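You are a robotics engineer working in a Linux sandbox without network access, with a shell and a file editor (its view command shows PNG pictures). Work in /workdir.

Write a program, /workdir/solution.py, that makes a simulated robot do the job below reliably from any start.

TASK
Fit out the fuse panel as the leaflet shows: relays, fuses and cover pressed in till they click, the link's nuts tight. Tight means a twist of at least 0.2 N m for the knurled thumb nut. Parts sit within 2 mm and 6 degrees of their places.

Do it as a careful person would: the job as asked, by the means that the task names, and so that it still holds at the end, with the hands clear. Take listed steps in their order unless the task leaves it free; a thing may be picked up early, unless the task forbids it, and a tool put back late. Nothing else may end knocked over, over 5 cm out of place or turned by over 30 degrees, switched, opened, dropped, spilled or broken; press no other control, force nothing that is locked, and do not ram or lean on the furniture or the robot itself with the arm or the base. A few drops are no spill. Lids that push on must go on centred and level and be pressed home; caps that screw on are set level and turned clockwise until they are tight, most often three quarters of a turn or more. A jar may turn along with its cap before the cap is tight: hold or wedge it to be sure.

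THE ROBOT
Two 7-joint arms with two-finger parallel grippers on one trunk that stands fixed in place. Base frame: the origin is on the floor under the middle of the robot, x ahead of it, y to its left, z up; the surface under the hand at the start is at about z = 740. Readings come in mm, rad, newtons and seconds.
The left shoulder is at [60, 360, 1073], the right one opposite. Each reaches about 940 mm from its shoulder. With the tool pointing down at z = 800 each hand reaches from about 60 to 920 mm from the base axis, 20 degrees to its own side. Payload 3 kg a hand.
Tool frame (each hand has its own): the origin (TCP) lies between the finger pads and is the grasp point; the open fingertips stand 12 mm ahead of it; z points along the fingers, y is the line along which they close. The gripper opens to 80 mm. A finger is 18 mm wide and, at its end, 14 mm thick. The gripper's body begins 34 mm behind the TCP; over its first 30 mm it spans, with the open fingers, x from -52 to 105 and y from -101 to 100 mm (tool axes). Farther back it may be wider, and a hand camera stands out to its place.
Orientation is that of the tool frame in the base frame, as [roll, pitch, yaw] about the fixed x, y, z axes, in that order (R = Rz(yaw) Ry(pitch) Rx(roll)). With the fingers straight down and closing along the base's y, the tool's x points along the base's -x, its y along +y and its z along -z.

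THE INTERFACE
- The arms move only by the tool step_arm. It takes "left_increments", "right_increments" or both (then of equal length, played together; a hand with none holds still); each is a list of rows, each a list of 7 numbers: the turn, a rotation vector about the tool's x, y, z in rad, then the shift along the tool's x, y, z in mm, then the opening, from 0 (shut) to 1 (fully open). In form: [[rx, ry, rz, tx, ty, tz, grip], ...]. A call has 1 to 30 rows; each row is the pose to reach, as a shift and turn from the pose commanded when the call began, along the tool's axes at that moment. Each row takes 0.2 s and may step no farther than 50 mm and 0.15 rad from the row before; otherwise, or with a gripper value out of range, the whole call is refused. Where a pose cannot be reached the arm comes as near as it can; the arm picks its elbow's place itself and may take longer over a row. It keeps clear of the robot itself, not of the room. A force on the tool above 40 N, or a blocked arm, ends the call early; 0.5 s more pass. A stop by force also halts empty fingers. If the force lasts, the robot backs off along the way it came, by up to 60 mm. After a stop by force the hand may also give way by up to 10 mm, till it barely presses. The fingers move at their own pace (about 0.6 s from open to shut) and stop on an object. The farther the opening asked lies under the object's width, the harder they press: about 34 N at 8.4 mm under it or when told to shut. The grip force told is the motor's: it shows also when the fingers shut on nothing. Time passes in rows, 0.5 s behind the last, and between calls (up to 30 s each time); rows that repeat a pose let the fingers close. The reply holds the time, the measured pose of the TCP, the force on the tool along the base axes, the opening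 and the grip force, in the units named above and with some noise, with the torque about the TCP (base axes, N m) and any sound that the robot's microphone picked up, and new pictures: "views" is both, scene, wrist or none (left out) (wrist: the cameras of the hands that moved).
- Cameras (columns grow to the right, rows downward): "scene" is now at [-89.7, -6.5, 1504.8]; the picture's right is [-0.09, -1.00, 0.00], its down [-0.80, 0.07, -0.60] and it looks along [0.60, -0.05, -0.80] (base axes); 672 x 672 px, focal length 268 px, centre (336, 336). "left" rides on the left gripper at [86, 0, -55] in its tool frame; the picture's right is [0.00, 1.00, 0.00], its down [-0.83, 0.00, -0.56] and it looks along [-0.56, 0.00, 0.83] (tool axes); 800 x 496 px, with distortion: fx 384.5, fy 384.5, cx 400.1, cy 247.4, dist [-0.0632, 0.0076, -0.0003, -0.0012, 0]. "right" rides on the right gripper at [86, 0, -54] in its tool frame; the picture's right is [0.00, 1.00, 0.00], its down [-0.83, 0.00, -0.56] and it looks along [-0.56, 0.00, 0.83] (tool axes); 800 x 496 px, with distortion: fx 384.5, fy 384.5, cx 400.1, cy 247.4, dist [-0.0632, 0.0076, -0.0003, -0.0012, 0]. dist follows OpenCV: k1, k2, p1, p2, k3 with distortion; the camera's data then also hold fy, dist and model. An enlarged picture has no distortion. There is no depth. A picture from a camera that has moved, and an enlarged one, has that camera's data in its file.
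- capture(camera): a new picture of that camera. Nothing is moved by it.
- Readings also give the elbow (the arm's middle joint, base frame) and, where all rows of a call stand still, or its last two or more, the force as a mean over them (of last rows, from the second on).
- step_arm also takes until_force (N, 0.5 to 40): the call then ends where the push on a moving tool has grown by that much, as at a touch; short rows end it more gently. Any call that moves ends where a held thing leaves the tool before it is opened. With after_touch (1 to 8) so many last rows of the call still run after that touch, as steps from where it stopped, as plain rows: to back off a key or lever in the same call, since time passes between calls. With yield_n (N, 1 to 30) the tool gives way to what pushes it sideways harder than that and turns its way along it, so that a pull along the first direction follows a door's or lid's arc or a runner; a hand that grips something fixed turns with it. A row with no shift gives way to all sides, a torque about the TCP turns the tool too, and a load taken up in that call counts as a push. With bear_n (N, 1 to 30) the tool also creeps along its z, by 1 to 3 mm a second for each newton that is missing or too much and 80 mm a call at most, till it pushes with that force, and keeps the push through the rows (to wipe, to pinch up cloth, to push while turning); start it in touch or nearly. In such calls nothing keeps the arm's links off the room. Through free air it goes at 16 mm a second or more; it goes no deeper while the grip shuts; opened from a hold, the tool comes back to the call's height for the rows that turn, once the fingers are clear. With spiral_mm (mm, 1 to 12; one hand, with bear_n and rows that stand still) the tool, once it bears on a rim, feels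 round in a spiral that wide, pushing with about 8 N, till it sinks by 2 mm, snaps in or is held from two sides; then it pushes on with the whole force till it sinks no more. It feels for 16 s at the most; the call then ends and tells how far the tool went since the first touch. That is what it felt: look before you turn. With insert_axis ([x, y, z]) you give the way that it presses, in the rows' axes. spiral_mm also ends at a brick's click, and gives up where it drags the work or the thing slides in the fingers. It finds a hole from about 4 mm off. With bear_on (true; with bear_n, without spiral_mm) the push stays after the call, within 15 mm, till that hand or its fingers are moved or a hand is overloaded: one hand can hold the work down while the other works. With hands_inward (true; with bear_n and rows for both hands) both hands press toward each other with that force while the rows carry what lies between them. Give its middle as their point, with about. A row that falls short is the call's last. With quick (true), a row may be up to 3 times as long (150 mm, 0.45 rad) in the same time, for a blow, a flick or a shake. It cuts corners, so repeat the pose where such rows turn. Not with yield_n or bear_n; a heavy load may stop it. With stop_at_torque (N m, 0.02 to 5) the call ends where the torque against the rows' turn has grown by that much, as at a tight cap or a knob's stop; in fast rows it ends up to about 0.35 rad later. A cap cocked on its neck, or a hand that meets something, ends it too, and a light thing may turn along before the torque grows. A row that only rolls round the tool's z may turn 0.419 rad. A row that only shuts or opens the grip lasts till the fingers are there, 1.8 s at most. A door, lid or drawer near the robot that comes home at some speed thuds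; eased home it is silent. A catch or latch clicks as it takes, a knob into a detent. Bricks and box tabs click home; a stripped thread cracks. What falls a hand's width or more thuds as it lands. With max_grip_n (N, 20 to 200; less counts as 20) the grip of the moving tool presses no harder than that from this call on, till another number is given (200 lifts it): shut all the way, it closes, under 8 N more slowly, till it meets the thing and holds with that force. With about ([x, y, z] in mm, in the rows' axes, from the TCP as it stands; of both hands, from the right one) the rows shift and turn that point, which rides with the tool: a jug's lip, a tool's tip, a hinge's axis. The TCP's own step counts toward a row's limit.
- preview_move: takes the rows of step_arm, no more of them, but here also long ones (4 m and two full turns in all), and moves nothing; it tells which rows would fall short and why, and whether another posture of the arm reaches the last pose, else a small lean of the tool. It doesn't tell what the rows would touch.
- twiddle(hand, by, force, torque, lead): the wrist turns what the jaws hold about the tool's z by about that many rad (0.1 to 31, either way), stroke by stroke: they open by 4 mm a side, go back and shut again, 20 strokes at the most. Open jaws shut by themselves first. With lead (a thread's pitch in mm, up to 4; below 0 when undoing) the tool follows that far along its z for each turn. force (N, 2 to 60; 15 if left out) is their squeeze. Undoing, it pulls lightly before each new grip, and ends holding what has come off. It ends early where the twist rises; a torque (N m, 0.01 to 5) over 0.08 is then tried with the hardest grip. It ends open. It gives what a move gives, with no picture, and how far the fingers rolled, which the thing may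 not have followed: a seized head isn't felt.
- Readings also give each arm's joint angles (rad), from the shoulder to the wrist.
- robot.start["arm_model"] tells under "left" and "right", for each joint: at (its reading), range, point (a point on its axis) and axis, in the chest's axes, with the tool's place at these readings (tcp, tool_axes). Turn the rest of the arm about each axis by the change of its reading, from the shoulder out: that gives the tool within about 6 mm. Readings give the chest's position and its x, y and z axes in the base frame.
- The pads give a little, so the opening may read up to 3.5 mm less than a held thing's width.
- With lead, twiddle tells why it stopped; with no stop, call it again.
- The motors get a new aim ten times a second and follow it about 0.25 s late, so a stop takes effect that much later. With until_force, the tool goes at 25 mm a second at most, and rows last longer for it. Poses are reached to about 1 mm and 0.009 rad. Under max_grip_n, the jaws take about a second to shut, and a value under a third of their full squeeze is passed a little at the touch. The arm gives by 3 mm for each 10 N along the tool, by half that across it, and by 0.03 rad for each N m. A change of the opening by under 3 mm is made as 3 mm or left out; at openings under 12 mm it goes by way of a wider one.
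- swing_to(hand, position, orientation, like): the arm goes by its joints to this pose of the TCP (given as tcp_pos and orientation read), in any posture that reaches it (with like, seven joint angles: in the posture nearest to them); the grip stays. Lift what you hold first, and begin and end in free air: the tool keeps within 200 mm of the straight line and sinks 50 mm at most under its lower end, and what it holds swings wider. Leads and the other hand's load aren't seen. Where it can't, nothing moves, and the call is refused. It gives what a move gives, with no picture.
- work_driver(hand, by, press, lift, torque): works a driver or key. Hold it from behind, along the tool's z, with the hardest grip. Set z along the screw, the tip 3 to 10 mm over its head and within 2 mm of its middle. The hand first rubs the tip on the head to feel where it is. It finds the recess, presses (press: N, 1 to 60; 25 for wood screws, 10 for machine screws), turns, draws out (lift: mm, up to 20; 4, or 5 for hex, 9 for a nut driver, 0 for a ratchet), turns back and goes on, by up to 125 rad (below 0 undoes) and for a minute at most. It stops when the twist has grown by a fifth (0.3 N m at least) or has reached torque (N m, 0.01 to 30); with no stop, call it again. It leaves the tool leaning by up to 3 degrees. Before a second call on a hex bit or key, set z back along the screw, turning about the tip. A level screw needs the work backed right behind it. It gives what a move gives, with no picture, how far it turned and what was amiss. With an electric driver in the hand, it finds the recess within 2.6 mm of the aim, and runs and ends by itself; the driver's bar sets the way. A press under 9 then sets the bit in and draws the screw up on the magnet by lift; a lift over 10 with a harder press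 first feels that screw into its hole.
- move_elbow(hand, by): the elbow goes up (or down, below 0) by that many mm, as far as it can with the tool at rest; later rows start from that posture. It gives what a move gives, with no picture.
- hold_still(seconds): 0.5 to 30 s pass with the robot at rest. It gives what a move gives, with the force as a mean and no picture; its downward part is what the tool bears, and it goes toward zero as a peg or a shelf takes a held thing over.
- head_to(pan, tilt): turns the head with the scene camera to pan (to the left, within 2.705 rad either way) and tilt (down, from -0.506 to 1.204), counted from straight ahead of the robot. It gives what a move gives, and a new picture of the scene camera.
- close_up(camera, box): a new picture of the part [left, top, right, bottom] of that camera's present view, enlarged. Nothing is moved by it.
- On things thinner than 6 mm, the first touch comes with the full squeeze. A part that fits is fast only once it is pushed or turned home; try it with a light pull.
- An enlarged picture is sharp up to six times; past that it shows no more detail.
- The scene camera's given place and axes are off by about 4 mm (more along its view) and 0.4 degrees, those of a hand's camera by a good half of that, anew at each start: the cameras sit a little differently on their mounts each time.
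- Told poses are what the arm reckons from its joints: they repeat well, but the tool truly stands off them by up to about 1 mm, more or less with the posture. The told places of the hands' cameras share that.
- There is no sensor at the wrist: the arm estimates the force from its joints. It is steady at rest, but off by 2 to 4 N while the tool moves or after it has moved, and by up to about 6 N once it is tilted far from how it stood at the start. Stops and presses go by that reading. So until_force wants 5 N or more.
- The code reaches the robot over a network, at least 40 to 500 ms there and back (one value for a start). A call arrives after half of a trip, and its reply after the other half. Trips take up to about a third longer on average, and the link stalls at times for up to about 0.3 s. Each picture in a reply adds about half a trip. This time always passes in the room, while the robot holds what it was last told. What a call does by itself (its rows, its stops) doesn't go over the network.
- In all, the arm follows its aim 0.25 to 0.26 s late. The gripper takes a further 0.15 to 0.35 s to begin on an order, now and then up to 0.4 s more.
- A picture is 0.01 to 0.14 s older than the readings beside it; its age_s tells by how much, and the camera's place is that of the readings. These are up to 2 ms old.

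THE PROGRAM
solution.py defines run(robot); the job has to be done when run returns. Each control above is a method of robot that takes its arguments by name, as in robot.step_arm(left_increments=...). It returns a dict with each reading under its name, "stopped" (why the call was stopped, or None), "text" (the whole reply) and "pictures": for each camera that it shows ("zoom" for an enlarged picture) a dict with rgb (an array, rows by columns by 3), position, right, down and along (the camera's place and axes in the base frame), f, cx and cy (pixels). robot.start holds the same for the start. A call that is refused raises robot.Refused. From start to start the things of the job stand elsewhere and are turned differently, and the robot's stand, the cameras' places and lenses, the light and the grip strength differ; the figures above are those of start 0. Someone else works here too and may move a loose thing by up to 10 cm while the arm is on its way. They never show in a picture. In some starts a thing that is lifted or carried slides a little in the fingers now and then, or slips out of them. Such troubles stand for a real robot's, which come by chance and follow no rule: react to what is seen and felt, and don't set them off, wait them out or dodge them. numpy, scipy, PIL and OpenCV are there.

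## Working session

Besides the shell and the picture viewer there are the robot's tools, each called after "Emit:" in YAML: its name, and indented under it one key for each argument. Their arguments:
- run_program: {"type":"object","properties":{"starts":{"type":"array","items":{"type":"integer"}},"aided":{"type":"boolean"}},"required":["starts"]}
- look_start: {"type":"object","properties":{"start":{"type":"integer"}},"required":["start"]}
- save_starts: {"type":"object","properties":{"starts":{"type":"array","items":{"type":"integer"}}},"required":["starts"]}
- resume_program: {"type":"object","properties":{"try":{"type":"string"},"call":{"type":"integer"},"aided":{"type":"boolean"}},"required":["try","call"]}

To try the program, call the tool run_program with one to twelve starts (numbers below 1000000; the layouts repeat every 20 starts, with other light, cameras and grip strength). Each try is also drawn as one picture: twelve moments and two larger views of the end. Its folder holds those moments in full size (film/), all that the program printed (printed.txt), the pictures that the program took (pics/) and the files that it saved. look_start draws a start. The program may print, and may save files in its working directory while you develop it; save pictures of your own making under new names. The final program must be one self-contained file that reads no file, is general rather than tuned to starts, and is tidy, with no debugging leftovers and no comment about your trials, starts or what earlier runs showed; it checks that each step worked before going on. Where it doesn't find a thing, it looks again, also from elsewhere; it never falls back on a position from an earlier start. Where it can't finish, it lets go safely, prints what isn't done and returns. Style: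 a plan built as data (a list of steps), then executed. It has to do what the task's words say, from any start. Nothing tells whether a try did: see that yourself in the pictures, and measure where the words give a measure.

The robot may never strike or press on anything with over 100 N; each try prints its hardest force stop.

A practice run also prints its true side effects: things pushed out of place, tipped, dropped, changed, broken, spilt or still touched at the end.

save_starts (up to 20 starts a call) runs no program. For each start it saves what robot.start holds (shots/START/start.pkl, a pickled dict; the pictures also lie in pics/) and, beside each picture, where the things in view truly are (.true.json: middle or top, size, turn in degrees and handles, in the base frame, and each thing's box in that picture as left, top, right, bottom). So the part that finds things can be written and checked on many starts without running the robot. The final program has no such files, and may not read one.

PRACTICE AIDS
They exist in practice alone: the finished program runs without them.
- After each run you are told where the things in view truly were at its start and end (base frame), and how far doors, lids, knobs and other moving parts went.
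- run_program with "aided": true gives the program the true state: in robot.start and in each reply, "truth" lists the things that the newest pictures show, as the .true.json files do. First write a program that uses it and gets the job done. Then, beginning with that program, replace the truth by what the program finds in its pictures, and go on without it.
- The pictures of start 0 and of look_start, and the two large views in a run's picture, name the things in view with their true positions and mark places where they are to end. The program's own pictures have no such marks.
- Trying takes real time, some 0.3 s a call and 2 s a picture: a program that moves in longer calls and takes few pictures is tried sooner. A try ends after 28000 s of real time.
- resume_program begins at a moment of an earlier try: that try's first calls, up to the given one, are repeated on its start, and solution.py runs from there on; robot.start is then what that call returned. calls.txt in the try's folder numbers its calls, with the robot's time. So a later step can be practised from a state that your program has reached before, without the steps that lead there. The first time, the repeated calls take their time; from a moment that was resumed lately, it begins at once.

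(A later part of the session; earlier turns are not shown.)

View /workdir/v/m0.png

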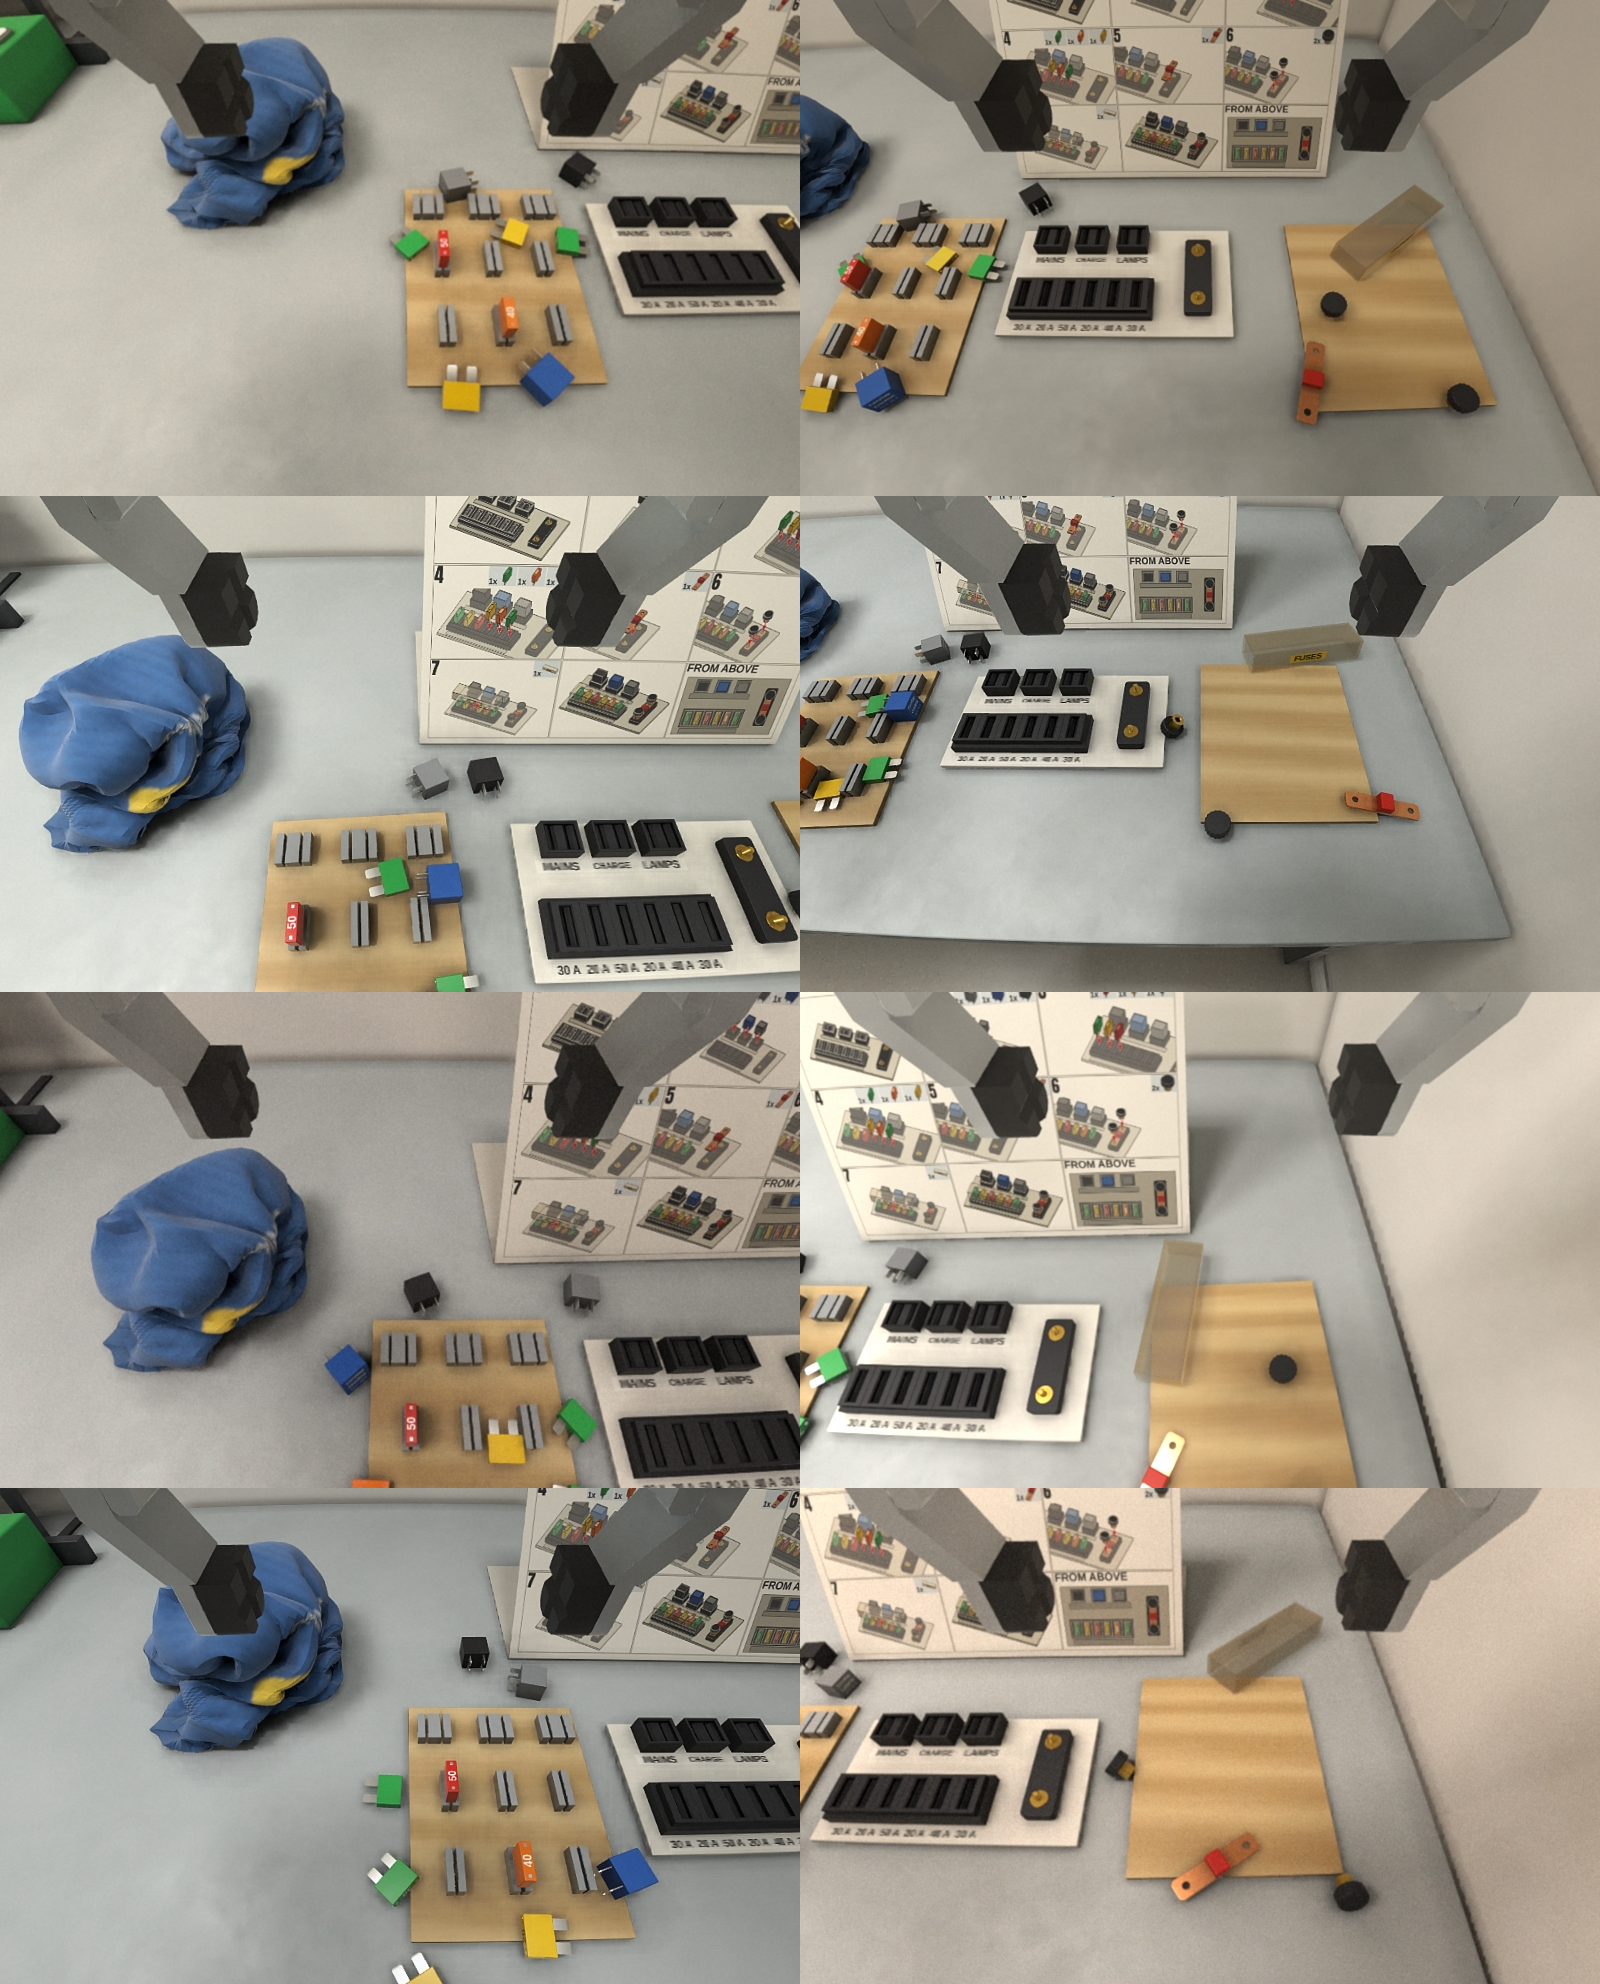

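```bash
cd /workdir; cat > base.py <<'EOF'
import numpy as np, cv2, time, pickle
from scipy.spatial.transform import Rotation as Rot
def rpy(o): return Rot.from_euler('xyz',o).as_matrix()
def rv(v): return Rot.from_rotvec(v).as_matrix()
def down(yaw=0.0,pitch=0.0):
    return rv([0,0,yaw])@np.diag([-1.,1,-1])@rv([0,pitch,0])
class Arm:
    def __init__(s,robot,h):
        s.r=robot;s.h=h;s.last=robot.start
        s.p=np.array(robot.start[h+'_tcp_pos']);s.R=rpy(robot.start[h+'_orientation']);s.g=robot.start[h+'_finger_gap']/80
    def go(s,p=None,R=None,g=None,step=45,astep=0.14,hold=0,**kw):
        p=s.p if p is None else np.array(p,float);R=s.R if R is None else R;g=s.g if g is None else g
        w=Rot.from_matrix(s.R.T@R).as_rotvec()
        n=max(1,int(np.ceil(max(np.linalg.norm(p-s.p)/step,np.linalg.norm(w)/astep))))
        P=[(s.p+(p-s.p)*i/n,s.R@rv(w*i/n)) for i in range(1,n+1)]+[(p,R)]*hold
        while P:
            c,P=P[:20],P[20:]
            rows=[list(map(float,[*Rot.from_matrix(s.R.T@b).as_rotvec(),*(s.R.T@(a-s.p)),g])) for a,b in c]
            o=s.r.step_arm(**{s.h+'_increments':rows},**kw);s.last=o
            s.p,s.R=c[-1];s.g=g
            if o['stopped']:
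                print('STOP',o['stopped']);s.p=np.array(o[s.h+'_tcp_pos']);s.R=rpy(o[s.h+'_orientation']);break
        return o
EOF
cat > e1.py <<'EOF'
def run(robot):
    L=Arm(robot,'left');R=Arm(robot,'right')
    o=R.go([600,-183,930],down(0,-0.7),views='wrist');print(o['text'])
    for b in ([150,0,400,155],[400,0,650,155],[150,120,400,275],[400,120,650,275]):
        o=robot.close_up(camera='right',box=b);print(o['text'],{k:v for k,v in o['pictures']['zoom'].items() if k!='rgb'},o['pictures']['zoom']['rgb'].shape)
    o=R.go([650,-90,830],down(0,0.5),views='wrist');print(o['text'])
    robot.close_up(camera='right',box=[200,100,400,300])
    robot.close_up(camera='right',box=[400,100,600,300])
    o=robot.head_to(pan=-0.2,tilt=0.6);print(o['text'])
    robot.close_up(camera='scene',box=[280,280,400,400])
EOF
cat base.py e1.py > solution.py
```

```text
(no output)
```

Emit:
run_program:
  starts: [0]
  aided: true

```text
start 0: the program ran to its end; ended at 10 s after 10 calls; force stops 0; side effects: none; picture: runs/002_start0/film.png
truly, at the start (base frame, mm): copper battery link middle [517.0, -287.0, 752.0], turned -106.0 degrees; black plug-in relay middle [742.0, 30.0, 752.0], turned 131.0 degrees; blue plug-in relay middle [505.0, 130.0, 758.0], turned -51.0 degrees; grey plug-in relay middle [716.0, 177.0, 758.0], turned -164.0 degrees; green blade fuse middle [642.0, 65.0, 750.0], turned -95.0 degrees; yellow blade fuse middle [497.0, 194.0, 750.0], turned 180.0 degrees; red blade fuse middle [620.0, 203.0, 764.0], turned -90.0 degrees; yellow blade fuse middle [655.0, 130.0, 750.0], turned 63.0 degrees; orange blade fuse middle [550.0, 153.0, 764.0], turned -90.0 degrees; green blade fuse middle [643.0, 236.0, 750.0], turned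 101.0 degrees; knurled thumb nut middle [494.0, -423.0, 757.0], turned -173.0 degrees; knurled thumb nut middle [591.0, -319.0, 757.0], turned 115.0 degrees; clear fuse cover middle [689.0, -405.0, 761.0], turned -53.0 degrees; fuse rack board middle [610.0, 153.0, 750.0], turned -90.0 degrees; fuse panel plate middle [630.0, -90.0, 755.0], turned -90.0 degrees; link parts board middle [600.0, -376.0, 743.0], turned -89.0 degrees
truly, at the end (base frame, mm): copper battery link middle [517.0, -287.0, 752.0], turned -106.0 degrees; black plug-in relay middle [742.0, 30.0, 752.0], turned 131.0 degrees; blue plug-in relay middle [505.0, 130.0, 758.0], turned -51.0 degrees; grey plug-in relay middle [716.0, 177.0, 758.0], turned -164.0 degrees; green blade fuse middle [642.0, 65.0, 750.0], turned -95.0 degrees; yellow blade fuse middle [497.0, 194.0, 750.0], turned 180.0 degrees; red blade fuse middle [620.0, 203.0, 764.0], turned -90.0 degrees; yellow blade fuse middle [655.0, 130.0, 750.0], turned 63.0 degrees; orange blade fuse middle [550.0, 153.0, 764.0], turned -90.0 degrees; green blade fuse middle [643.0, 236.0, 750.0], turned 101.0 degrees; knurled thumb nut middle [494.0, -423.0, 757.0], turned -173.0 degrees; knurled thumb nut middle [591.0, -319.0, 757.0], turned 115.0 degrees; clear fuse cover middle [689.0, -405.0, 761.0], turned -53.0 degrees; fuse panel plate middle [630.0, -90.0, 755.0], turned -90.0 degrees; fuse panel leaflet middle [888.0, -142.0, 873.0], turned -90.0 degrees; fuse rack board middle [610.0, 153.0, 750.0], turned -90.0 degrees
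5.2, 'age_s': 0.055} (499, 800, 3)
2.96 times; it has an f, cx and cy of its own {'position': array([ 498.1, -182.3,  915.8]), 'right': array([ 1.0e-04,  1.0e+00, -1.8e-03]), 'down': array([0.2662, 0.0016, 0.9639]), 'along': array([ 9.639e-01, -5.000e-04, -2.662e-01]), 'f': 1138.6, 'cx': 8.5, 'cy': 773.6, 'age_s': 0.055} (499, 800, 3)
3.10 times; it has an f, cx and cy of its own {'position': array([ 498.1, -182.3,  915.8]), 'right': array([ 1.0e-04,  1.0e+00, -1.9e-03]), 'down': array([0.2661, 0.0017, 0.964 ]), 'along': array([ 9.640e-01, -5.000e-04, -2.661e-01]), 'f': 1192.8, 'cx': 800.1, 'cy': 409.5, 'age_s': 0.026} (499, 800, 3)
3.09 times; it has an f, cx and cy of its own {'position': array([ 498.1, -182.3,  915.8]), 'right': array([ 0.    ,  1.    , -0.0019]), 'down': array([0.2661, 0.0017, 0.964 ]), 'along': array([ 9.640e-01, -5.000e-04, -2.661e-01]), 'f': 1186.2, 'cx': 0.1, 'cy': 409.2, 'age_s': 0.046} (499, 800, 3)
clock: 6.6
left_tcp_pos: [502.2, 245.7, 1017.3]
left_orientation: [3.141, 0.002, -3.142]
left_ft_force: [2.0, 0.5, -0.9]
left_ft_torque: [-0.05, 0.1, -0.06]
left_finger_gap: 80.0
left_grasp_force: 0.1
left_joint angles: [0.127, -0.204, 0.122, 2.447, 0.031, 0.895, 0.229]
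left_elbow: [75.2, 347.8, 1398.9]
right_tcp_pos: [649.9, -90.0, 830.6]
right_orientation: [3.14, -0.501, -3.136]
right_ft_force: [-0.6, -1.7, 1.7]
right_ft_torque: [0.22, -0.26, -0.13]
right_finger_gap: 80.0
right_grasp_force: 0.0
right_joint angles: [0.045, 0.972, 0.487, 1.271, -0.197, 1.44, 0.501]
right_elbow: [359.9, -308.1, 1191.0]
right joints allow a turn about the tool's z of: [1.745, -4.538]
chest position: [-0.2, 0.1, 1073.0]
chest axes: [[1.0, 0.0001, 0.0002], [-0.0001, 1.0, 0.0], [-0.0002, 0.0, 1.0]]
head pan, tilt: [-0.087, 0.929]
clock: 8.9
left_tcp_pos: [502.5, 245.7, 1017.0]
left_orientation: [3.141, 0.0, -3.142]
left_ft_force: [1.9, 0.3, -0.9]
left_ft_torque: [-0.04, 0.13, -0.06]
left_finger_gap: 80.0
left_grasp_force: 0.0
left_joint angles: [0.127, -0.204, 0.122, 2.447, 0.031, 0.897, 0.229]
left_elbow: [75.2, 347.8, 1398.9]
right_tcp_pos: [649.9, -90.1, 830.2]
right_orientation: [-3.141, -0.499, -3.138]
right_ft_force: [-0.8, -1.2, 0.7]
right_ft_torque: [0.29, -0.16, -0.03]
right_finger_gap: 80.0
right_grasp_force: 0.1
right_joint angles: [0.045, 0.972, 0.487, 1.274, -0.197, 1.438, 0.503]
right_elbow: [359.9, -308.1, 1191.0]
chest position: [0.0, 0.1, 1073.0]
chest axes: [[1.0, 0.0, 0.0], [0.0, 1.0, 0.0], [0.0, 0.0, 1.0]]
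head pan, tilt: [-0.199, 0.6]
```

```bash
cd /workdir; ls runs/002_start0 runs/002_start0/*/; cat runs/002_start0/calls.txt; head -30 runs/002_start0/printed.txt; cd runs/002_start0/pics; python3 -c "
from PIL import Image
import glob
f=sorted(glob.glob('*zoom*.png'));print(f)
W=Image.new('RGB',(1600,1000))
for i in range(4): W.paste(Image.open(f[i]),(800*(i%2),500*(i//2)))
W.rotate(180).save('/workdir/v/a.png')
"
```

```text
runs/002_start0:
calls.txt
film
film.png
pics
printed.txt
solution.py

runs/002_start0/film/:
00_0s.png
01_0s.png
02_7s.png
03_7s.png
04_7s.png
05_7s.png
06_9s.png
07_9s.png
08_9s.png
09_9s.png
10_10s.png
11_10s.png

runs/002_start0/pics/:
000_left.json
000_left.png
000_right.json
000_right.png
000_scene.json
000_scene.png
001_right.json
001_right.png
002_zoom.json
002_zoom.png
003_zoom.json
003_zoom.png
004_zoom.json
004_zoom.png
005_zoom.json
005_zoom.png
006_right.json
006_right.png
008_zoom.json
008_zoom.png
009_zoom.json
009_zoom.png
010_scene.json
010_scene.png
011_zoom.json
011_zoom.png
1 2.1 s step_arm
2 2.5 s close_up
3 2.9 s close_up
4 3.4 s close_up
5 3.8 s close_up
6 6.6 s step_arm
7 7.0 s close_up
8 7.3 s close_up
9 8.9 s head_to
10 9.4 s close_up
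clock: 2.1
left_tcp_pos: [502.3, 245.9, 1017.1]
left_orientation: [3.141, 0.0, -3.142]
left_ft_force: [1.3, 0.3, 0.7]
left_ft_torque: [0.02, 0.14, -0.1]
left_finger_gap: 80.0
left_grasp_force: 0.1
left_joint angles: [0.127, -0.204, 0.122, 2.447, 0.031, 0.897, 0.229]
left_elbow: [75.2, 347.8, 1398.9]
right_tcp_pos: [599.5, -182.3, 930.0]
right_orientation: [-3.14, 0.707, -3.142]
right_ft_force: [-1.6, -0.3, 2.4]
right_ft_torque: [0.1, 0.12, -0.03]
right_finger_gap: 80.0
right_grasp_force: 0.0
right_joint angles: [0.192, 0.204, 0.033, 2.283, -1.831, 0.155, 2.0]
right_elbow: [202.1, -330.1, 1366.0]
right joints allow a turn about the tool's z of: [0.0, -6.283]
chest position: [-0.1, 0.1, 1073.0]
chest axes: [[1.0, 0.0, 0.0001], [0.0, 1.0, 0.0], [-0.0001, 0.0, 1.0]]
head pan, tilt: [-0.087, 0.929]
2.98 times; it has an f, cx and cy of its own {'position': array([ 498.1, -182.2,  915.8]), 'right': array([-1.0e-04,  1.0e+00, -1.8e-03]), 'down': array([0.2659, 0.0017, 0.964 ]), 'along': array([ 9.640e-01, -4.000e-04, -2.659e-01]), 'f': 1145.2, 'cx': 791.1, 'cy': 775.2, 'age_s': 0.055} (499, 800, 3)
2.96 times; it has an f, cx and cy of its own {'position': array([ 498.1, -182.3,  915.8]), 'right': array([ 1.0e-04,  1.0e+00, -1.8e-03]), 'down': array([0.2662, 0.0016, 0.9639]), 'along': array([ 9.639e-01, -5.000e-04, -2.662e-01]), 'f': 1138.6, 'cx': 8.5, 'cy': 773.6, 'age_s': 0.055} (499, 800, 3)
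3.10 times; it has an f, cx and cy of its own {'position': array([ 498.1, -182.3,  915.8]), 'right': array([ 1.0e-04,  1.0e+00, -1.9e-03]), 'down': array([0.2661, 0.0017, 0.964 ]), 'along': array([ 9.640e-01, -5.000e-04, -2.661e-01]), 'f': 1192.8, 'cx': 800.1, 'cy': 409.5, 'age_s': 0.026} (499, 800, 3)
3.09 times; it has an f, cx and cy of its own {'position': array([ 498.1, -182.3,  915.8]), 'right': array([ 0.    ,  1.    , -0.0019]), 'down': array([0.2661, 0.0017, 0.964 ]), 'along': array([ 9.640e-01, -5.000e-04, -2.661e-01]), 'f': 1186.2, 'cx': 0.1, 'cy': 409.2, 'age_s': 0.046} (499, 800, 3)
clock: 6.6
left_tcp_pos: [502.2, 245.7, 1017.3]
left_orientation: [3.141, 0.002, -3.142]
left_ft_force: [2.0, 0.5, -0.9]
left_ft_torque: [-0.05, 0.1, -0.06]
['002_zoom.png', '003_zoom.png', '004_zoom.png', '005_zoom.png', '008_zoom.png', '009_zoom.png', '011_zoom.png']
```

View /workdir/v/a.png

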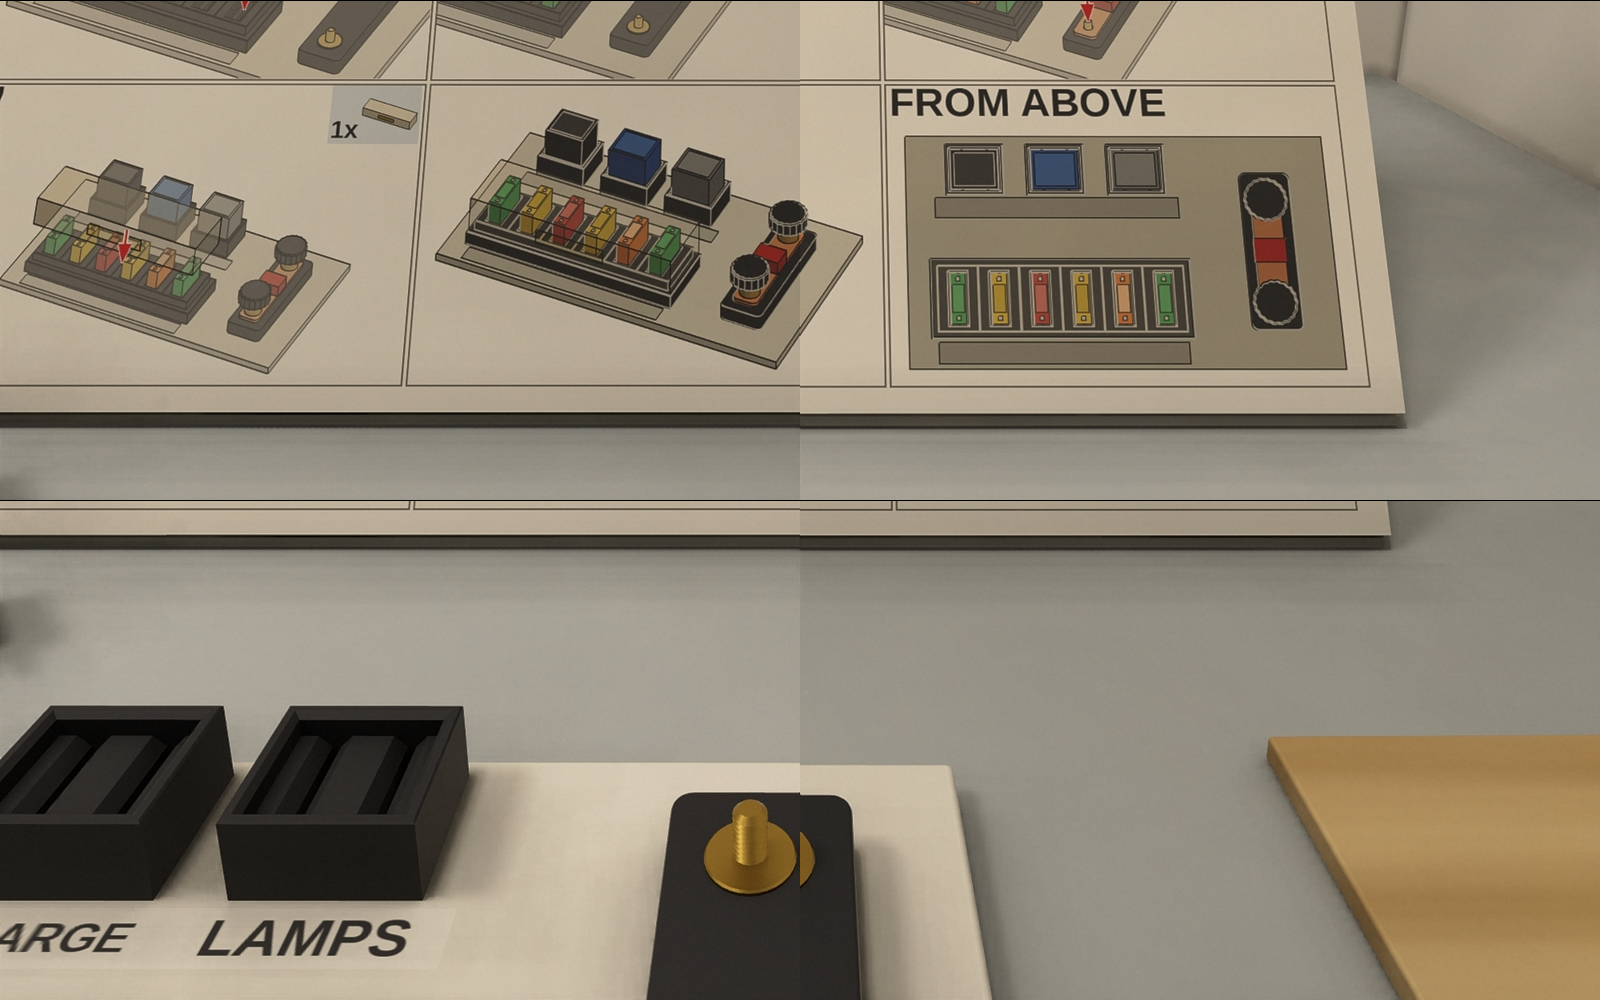

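```bash
cd /workdir; cat > e1.py <<'EOF'
def run(robot):
    L=Arm(robot,'left');R=Arm(robot,'right')
    R.go([500,-300,1100])
    L.go([500,350,1100])
    o=robot.head_to(pan=-0.14,tilt=0.6)
    P=o['pictures']['scene']
    def pr(X):
        d=np.array(X)-P['position'];z=d@P['along'];return P['cx']+P['f']*(d@P['right'])/z,P['cy']+P['f']*(d@P['down'])/z
    u,v=pr([888,-142,873])
    robot.close_up(camera='scene',box=[int(u-56),int(v-56),int(u+56),int(v+56)])
    R.go([560,-142,1000],down(0,0))
    o=R.go([640,-142,1020],down(0,-0.6),views='wrist');print(o['text'])
    for b in ([230,20,570,220],[230,180,570,380]):
        o=robot.close_up(camera='right',box=b)
    o=R.go([620,-90,860],down(0,0.4),views='wrist');print(o['text'])
    for b in ([150,50,400,250],[400,50,650,250],[150,200,400,400],[400,200,650,400]):
        o=robot.close_up(camera='right',box=b)
EOF
cat base.py e1.py > solution.py
```

```text
(no output)
```

Emit:
run_program:
  starts: [0]
  aided: true

```text
start 0: the program ran to its end; ended at 13 s after 13 calls; force stops 0; side effects: none; picture: runs/003_start0/film.png
truly, at the start (base frame, mm): copper battery link middle [517.0, -287.0, 752.0], turned -106.0 degrees; black plug-in relay middle [742.0, 30.0, 752.0], turned 131.0 degrees; blue plug-in relay middle [505.0, 130.0, 758.0], turned -51.0 degrees; grey plug-in relay middle [716.0, 177.0, 758.0], turned -164.0 degrees; green blade fuse middle [642.0, 65.0, 750.0], turned -95.0 degrees; yellow blade fuse middle [497.0, 194.0, 750.0], turned 180.0 degrees; red blade fuse middle [620.0, 203.0, 764.0], turned -90.0 degrees; yellow blade fuse middle [655.0, 130.0, 750.0], turned 63.0 degrees; orange blade fuse middle [550.0, 153.0, 764.0], turned -90.0 degrees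; green blade fuse middle [643.0, 236.0, 750.0], turned 101.0 degrees; knurled thumb nut middle [494.0, -423.0, 757.0], turned -173.0 degrees; knurled thumb nut middle [591.0, -319.0, 757.0], turned 115.0 degrees; clear fuse cover middle [689.0, -405.0, 761.0], turned -53.0 degrees; fuse rack board middle [610.0, 153.0, 750.0], turned -90.0 degrees; fuse panel plate middle [630.0, -90.0, 755.0], turned -90.0 degrees; link parts board middle [600.0, -376.0, 743.0], turned -89.0 degrees
truly, at the end (base frame, mm): copper battery link middle [517.0, -287.0, 752.0], turned -106.0 degrees; black plug-in relay middle [742.0, 30.0, 752.0], turned 131.0 degrees; blue plug-in relay middle [505.0, 130.0, 758.0], turned -51.0 degrees; grey plug-in relay middle [716.0, 177.0, 758.0], turned -164.0 degrees; green blade fuse middle [642.0, 65.0, 750.0], turned -95.0 degrees; yellow blade fuse middle [497.0, 194.0, 750.0], turned 180.0 degrees; red blade fuse middle [620.0, 203.0, 764.0], turned -90.0 degrees; yellow blade fuse middle [655.0, 130.0, 750.0], turned 63.0 degrees; orange blade fuse middle [550.0, 153.0, 764.0], turned -90.0 degrees; green blade fuse middle [643.0, 236.0, 750.0], turned 101.0 degrees; knurled thumb nut middle [494.0, -423.0, 757.0], turned -173.0 degrees; knurled thumb nut middle [591.0, -319.0, 757.0], turned 115.0 degrees; clear fuse cover middle [689.0, -405.0, 761.0], turned -53.0 degrees; fuse panel plate middle [630.0, -90.0, 755.0], turned -90.0 degrees; fuse panel leaflet middle [888.0, -142.0, 873.0], turned -90.0 degrees; fuse rack board middle [610.0, 153.0, 750.0], turned -90.0 degrees
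clock: 8.2
left_tcp_pos: [499.6, 350.0, 1099.8]
left_orientation: [3.142, 0.0, 3.142]
left_ft_force: [0.0, 1.7, 1.1]
left_ft_torque: [-0.14, -0.07, -0.07]
left_finger_gap: 80.0
left_grasp_force: 0.0
left_joint angles: [0.037, -0.347, -0.014, 2.365, -0.005, 1.124, 0.028]
left_elbow: [30.2, 362.0, 1397.9]
right_tcp_pos: [639.4, -141.6, 1019.6]
right_orientation: [-3.137, 0.604, -3.138]
right_ft_force: [-1.3, -1.4, 2.2]
right_ft_torque: [0.19, 0.07, 0.09]
right_finger_gap: 80.0
right_grasp_force: 0.1
right_joint angles: [0.328, 0.113, 0.002, 2.244, -0.749, 0.278, 1.002]
right_elbow: [170.9, -322.1, 1378.1]
right joints allow a turn about the tool's z of: [1.047, -4.712]
chest position: [0.0, -0.0, 1073.0]
chest axes: [[1.0, 0.0, 0.0], [0.0, 1.0, 0.0001], [0.0, -0.0001, 1.0]]
head pan, tilt: [-0.14, 0.602]
clock: 11.7
left_tcp_pos: [499.5, 350.1, 1099.8]
left_orientation: [3.142, 0.0, 3.142]
left_ft_force: [0.6, 2.5, 0.9]
left_ft_torque: [-0.36, 0.0, -0.09]
left_finger_gap: 80.0
left_grasp_force: 0.0
left_joint angles: [0.038, -0.347, -0.014, 2.365, -0.005, 1.124, 0.028]
left_elbow: [30.2, 362.0, 1397.9]
right_tcp_pos: [619.5, -90.3, 861.1]
right_orientation: [-3.141, -0.398, -3.142]
right_ft_force: [0.5, -0.9, 1.3]
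right_ft_torque: [0.17, -0.01, -0.01]
right_finger_gap: 80.0
right_grasp_force: 0.0
right_joint angles: [0.216, 0.7, 0.232, 1.578, 0.01, 1.243, 0.417]
right_elbow: [315.0, -284.9, 1263.1]
right joints allow a turn about the tool's z of: [1.92, -4.538]
chest position: [-0.2, 0.2, 1073.0]
chest axes: [[1.0, 0.0, 0.0002], [0.0, 1.0, -0.0001], [-0.0002, 0.0001, 1.0]]
head pan, tilt: [-0.14, 0.602]
```

```bash
cd /workdir/runs/003_start0/pics; ls; python3 -c "
from PIL import Image
import glob
f=sorted(glob.glob('*zoom*.png'));print(f,[Image.open(x).size for x in f])
W=Image.new('RGB',(1480,950))
W.paste(Image.open(f[0]),(0,0))
W.paste(Image.open(f[2]).rotate(180),(680,0))
W.paste(Image.open(f[1]).rotate(180),(680,475))
W.save('/workdir/v/a.png')
W=Image.new('RGB',(1240,1000))
for i in range(4): W.paste(Image.open(f[3+i]),(620*(i%2),500*(i//2)))
W.rotate(180).save('/workdir/v/b.png')
"
```

```text
000_left.json
000_left.png
000_right.json
000_right.png
000_scene.json
000_scene.png
003_scene.json
003_scene.png
004_zoom.json
004_zoom.png
006_right.json
006_right.png
007_zoom.json
007_zoom.png
008_zoom.json
008_zoom.png
009_right.json
009_right.png
011_zoom.json
011_zoom.png
012_zoom.json
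012_zoom.png
013_zoom.json
013_zoom.png
014_zoom.json
014_zoom.png
['004_zoom.png', '007_zoom.png', '008_zoom.png', '011_zoom.png', '012_zoom.png', '013_zoom.png', '014_zoom.png'] [(672, 672), (800, 499), (800, 499), (800, 499), (800, 499), (800, 499), (800, 499)]
```

View /workdir/v/a.png

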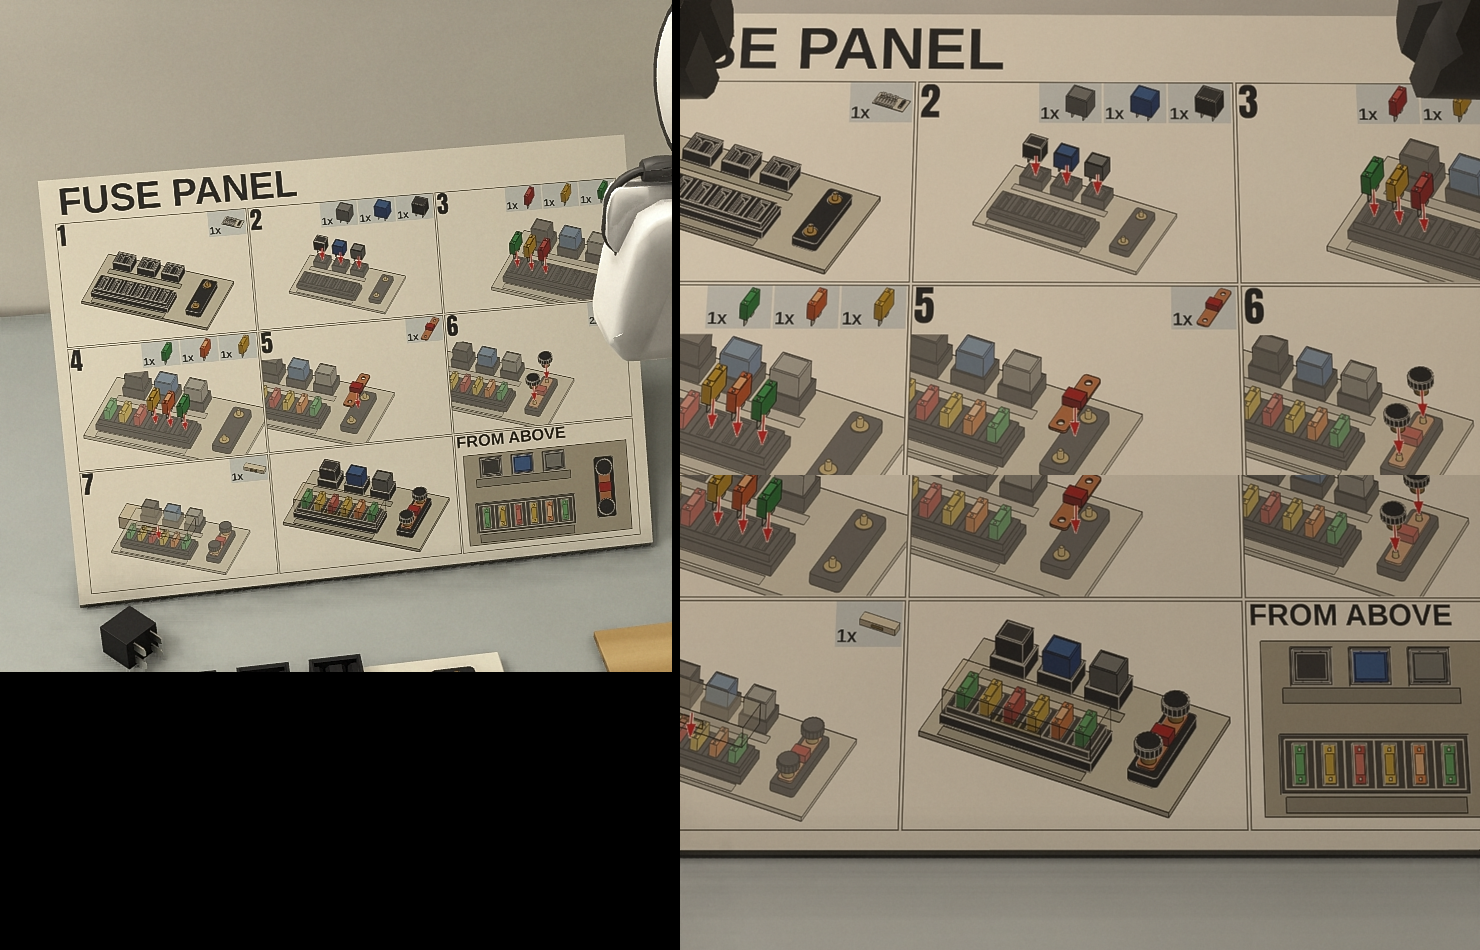

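View /workdir/v/b.png

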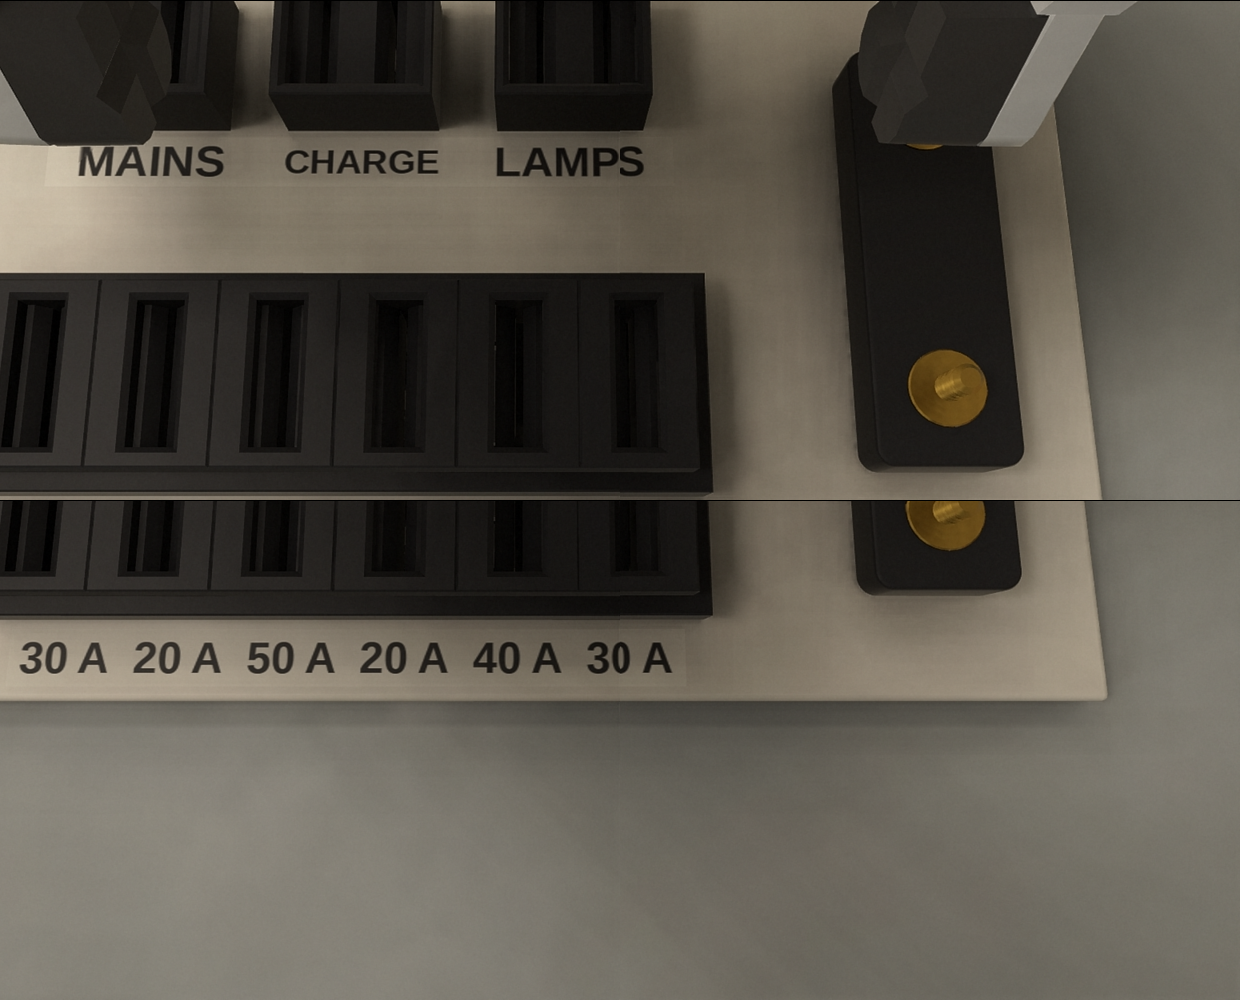

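```bash
cd /workdir; python3 -c "
from PIL import Image
for g in (4,12):
    W=Image.new('RGB',(2000,310*4))
    for i in range(8):
        s=g+i
        x=1000*(i//4);y=310*(i%4)
        W.paste(Image.open(f'shots/{s}/pics/000_right.png').rotate(180).resize((500,310),Image.LANCZOS),(x+500,y))
        W.paste(Image.open(f'shots/{s}/pics/000_left.png').rotate(180).resize((500,310),Image.LANCZOS),(x,y))
    W.save(f'v/m{g}.png')
"
```

```text
(no output)
```

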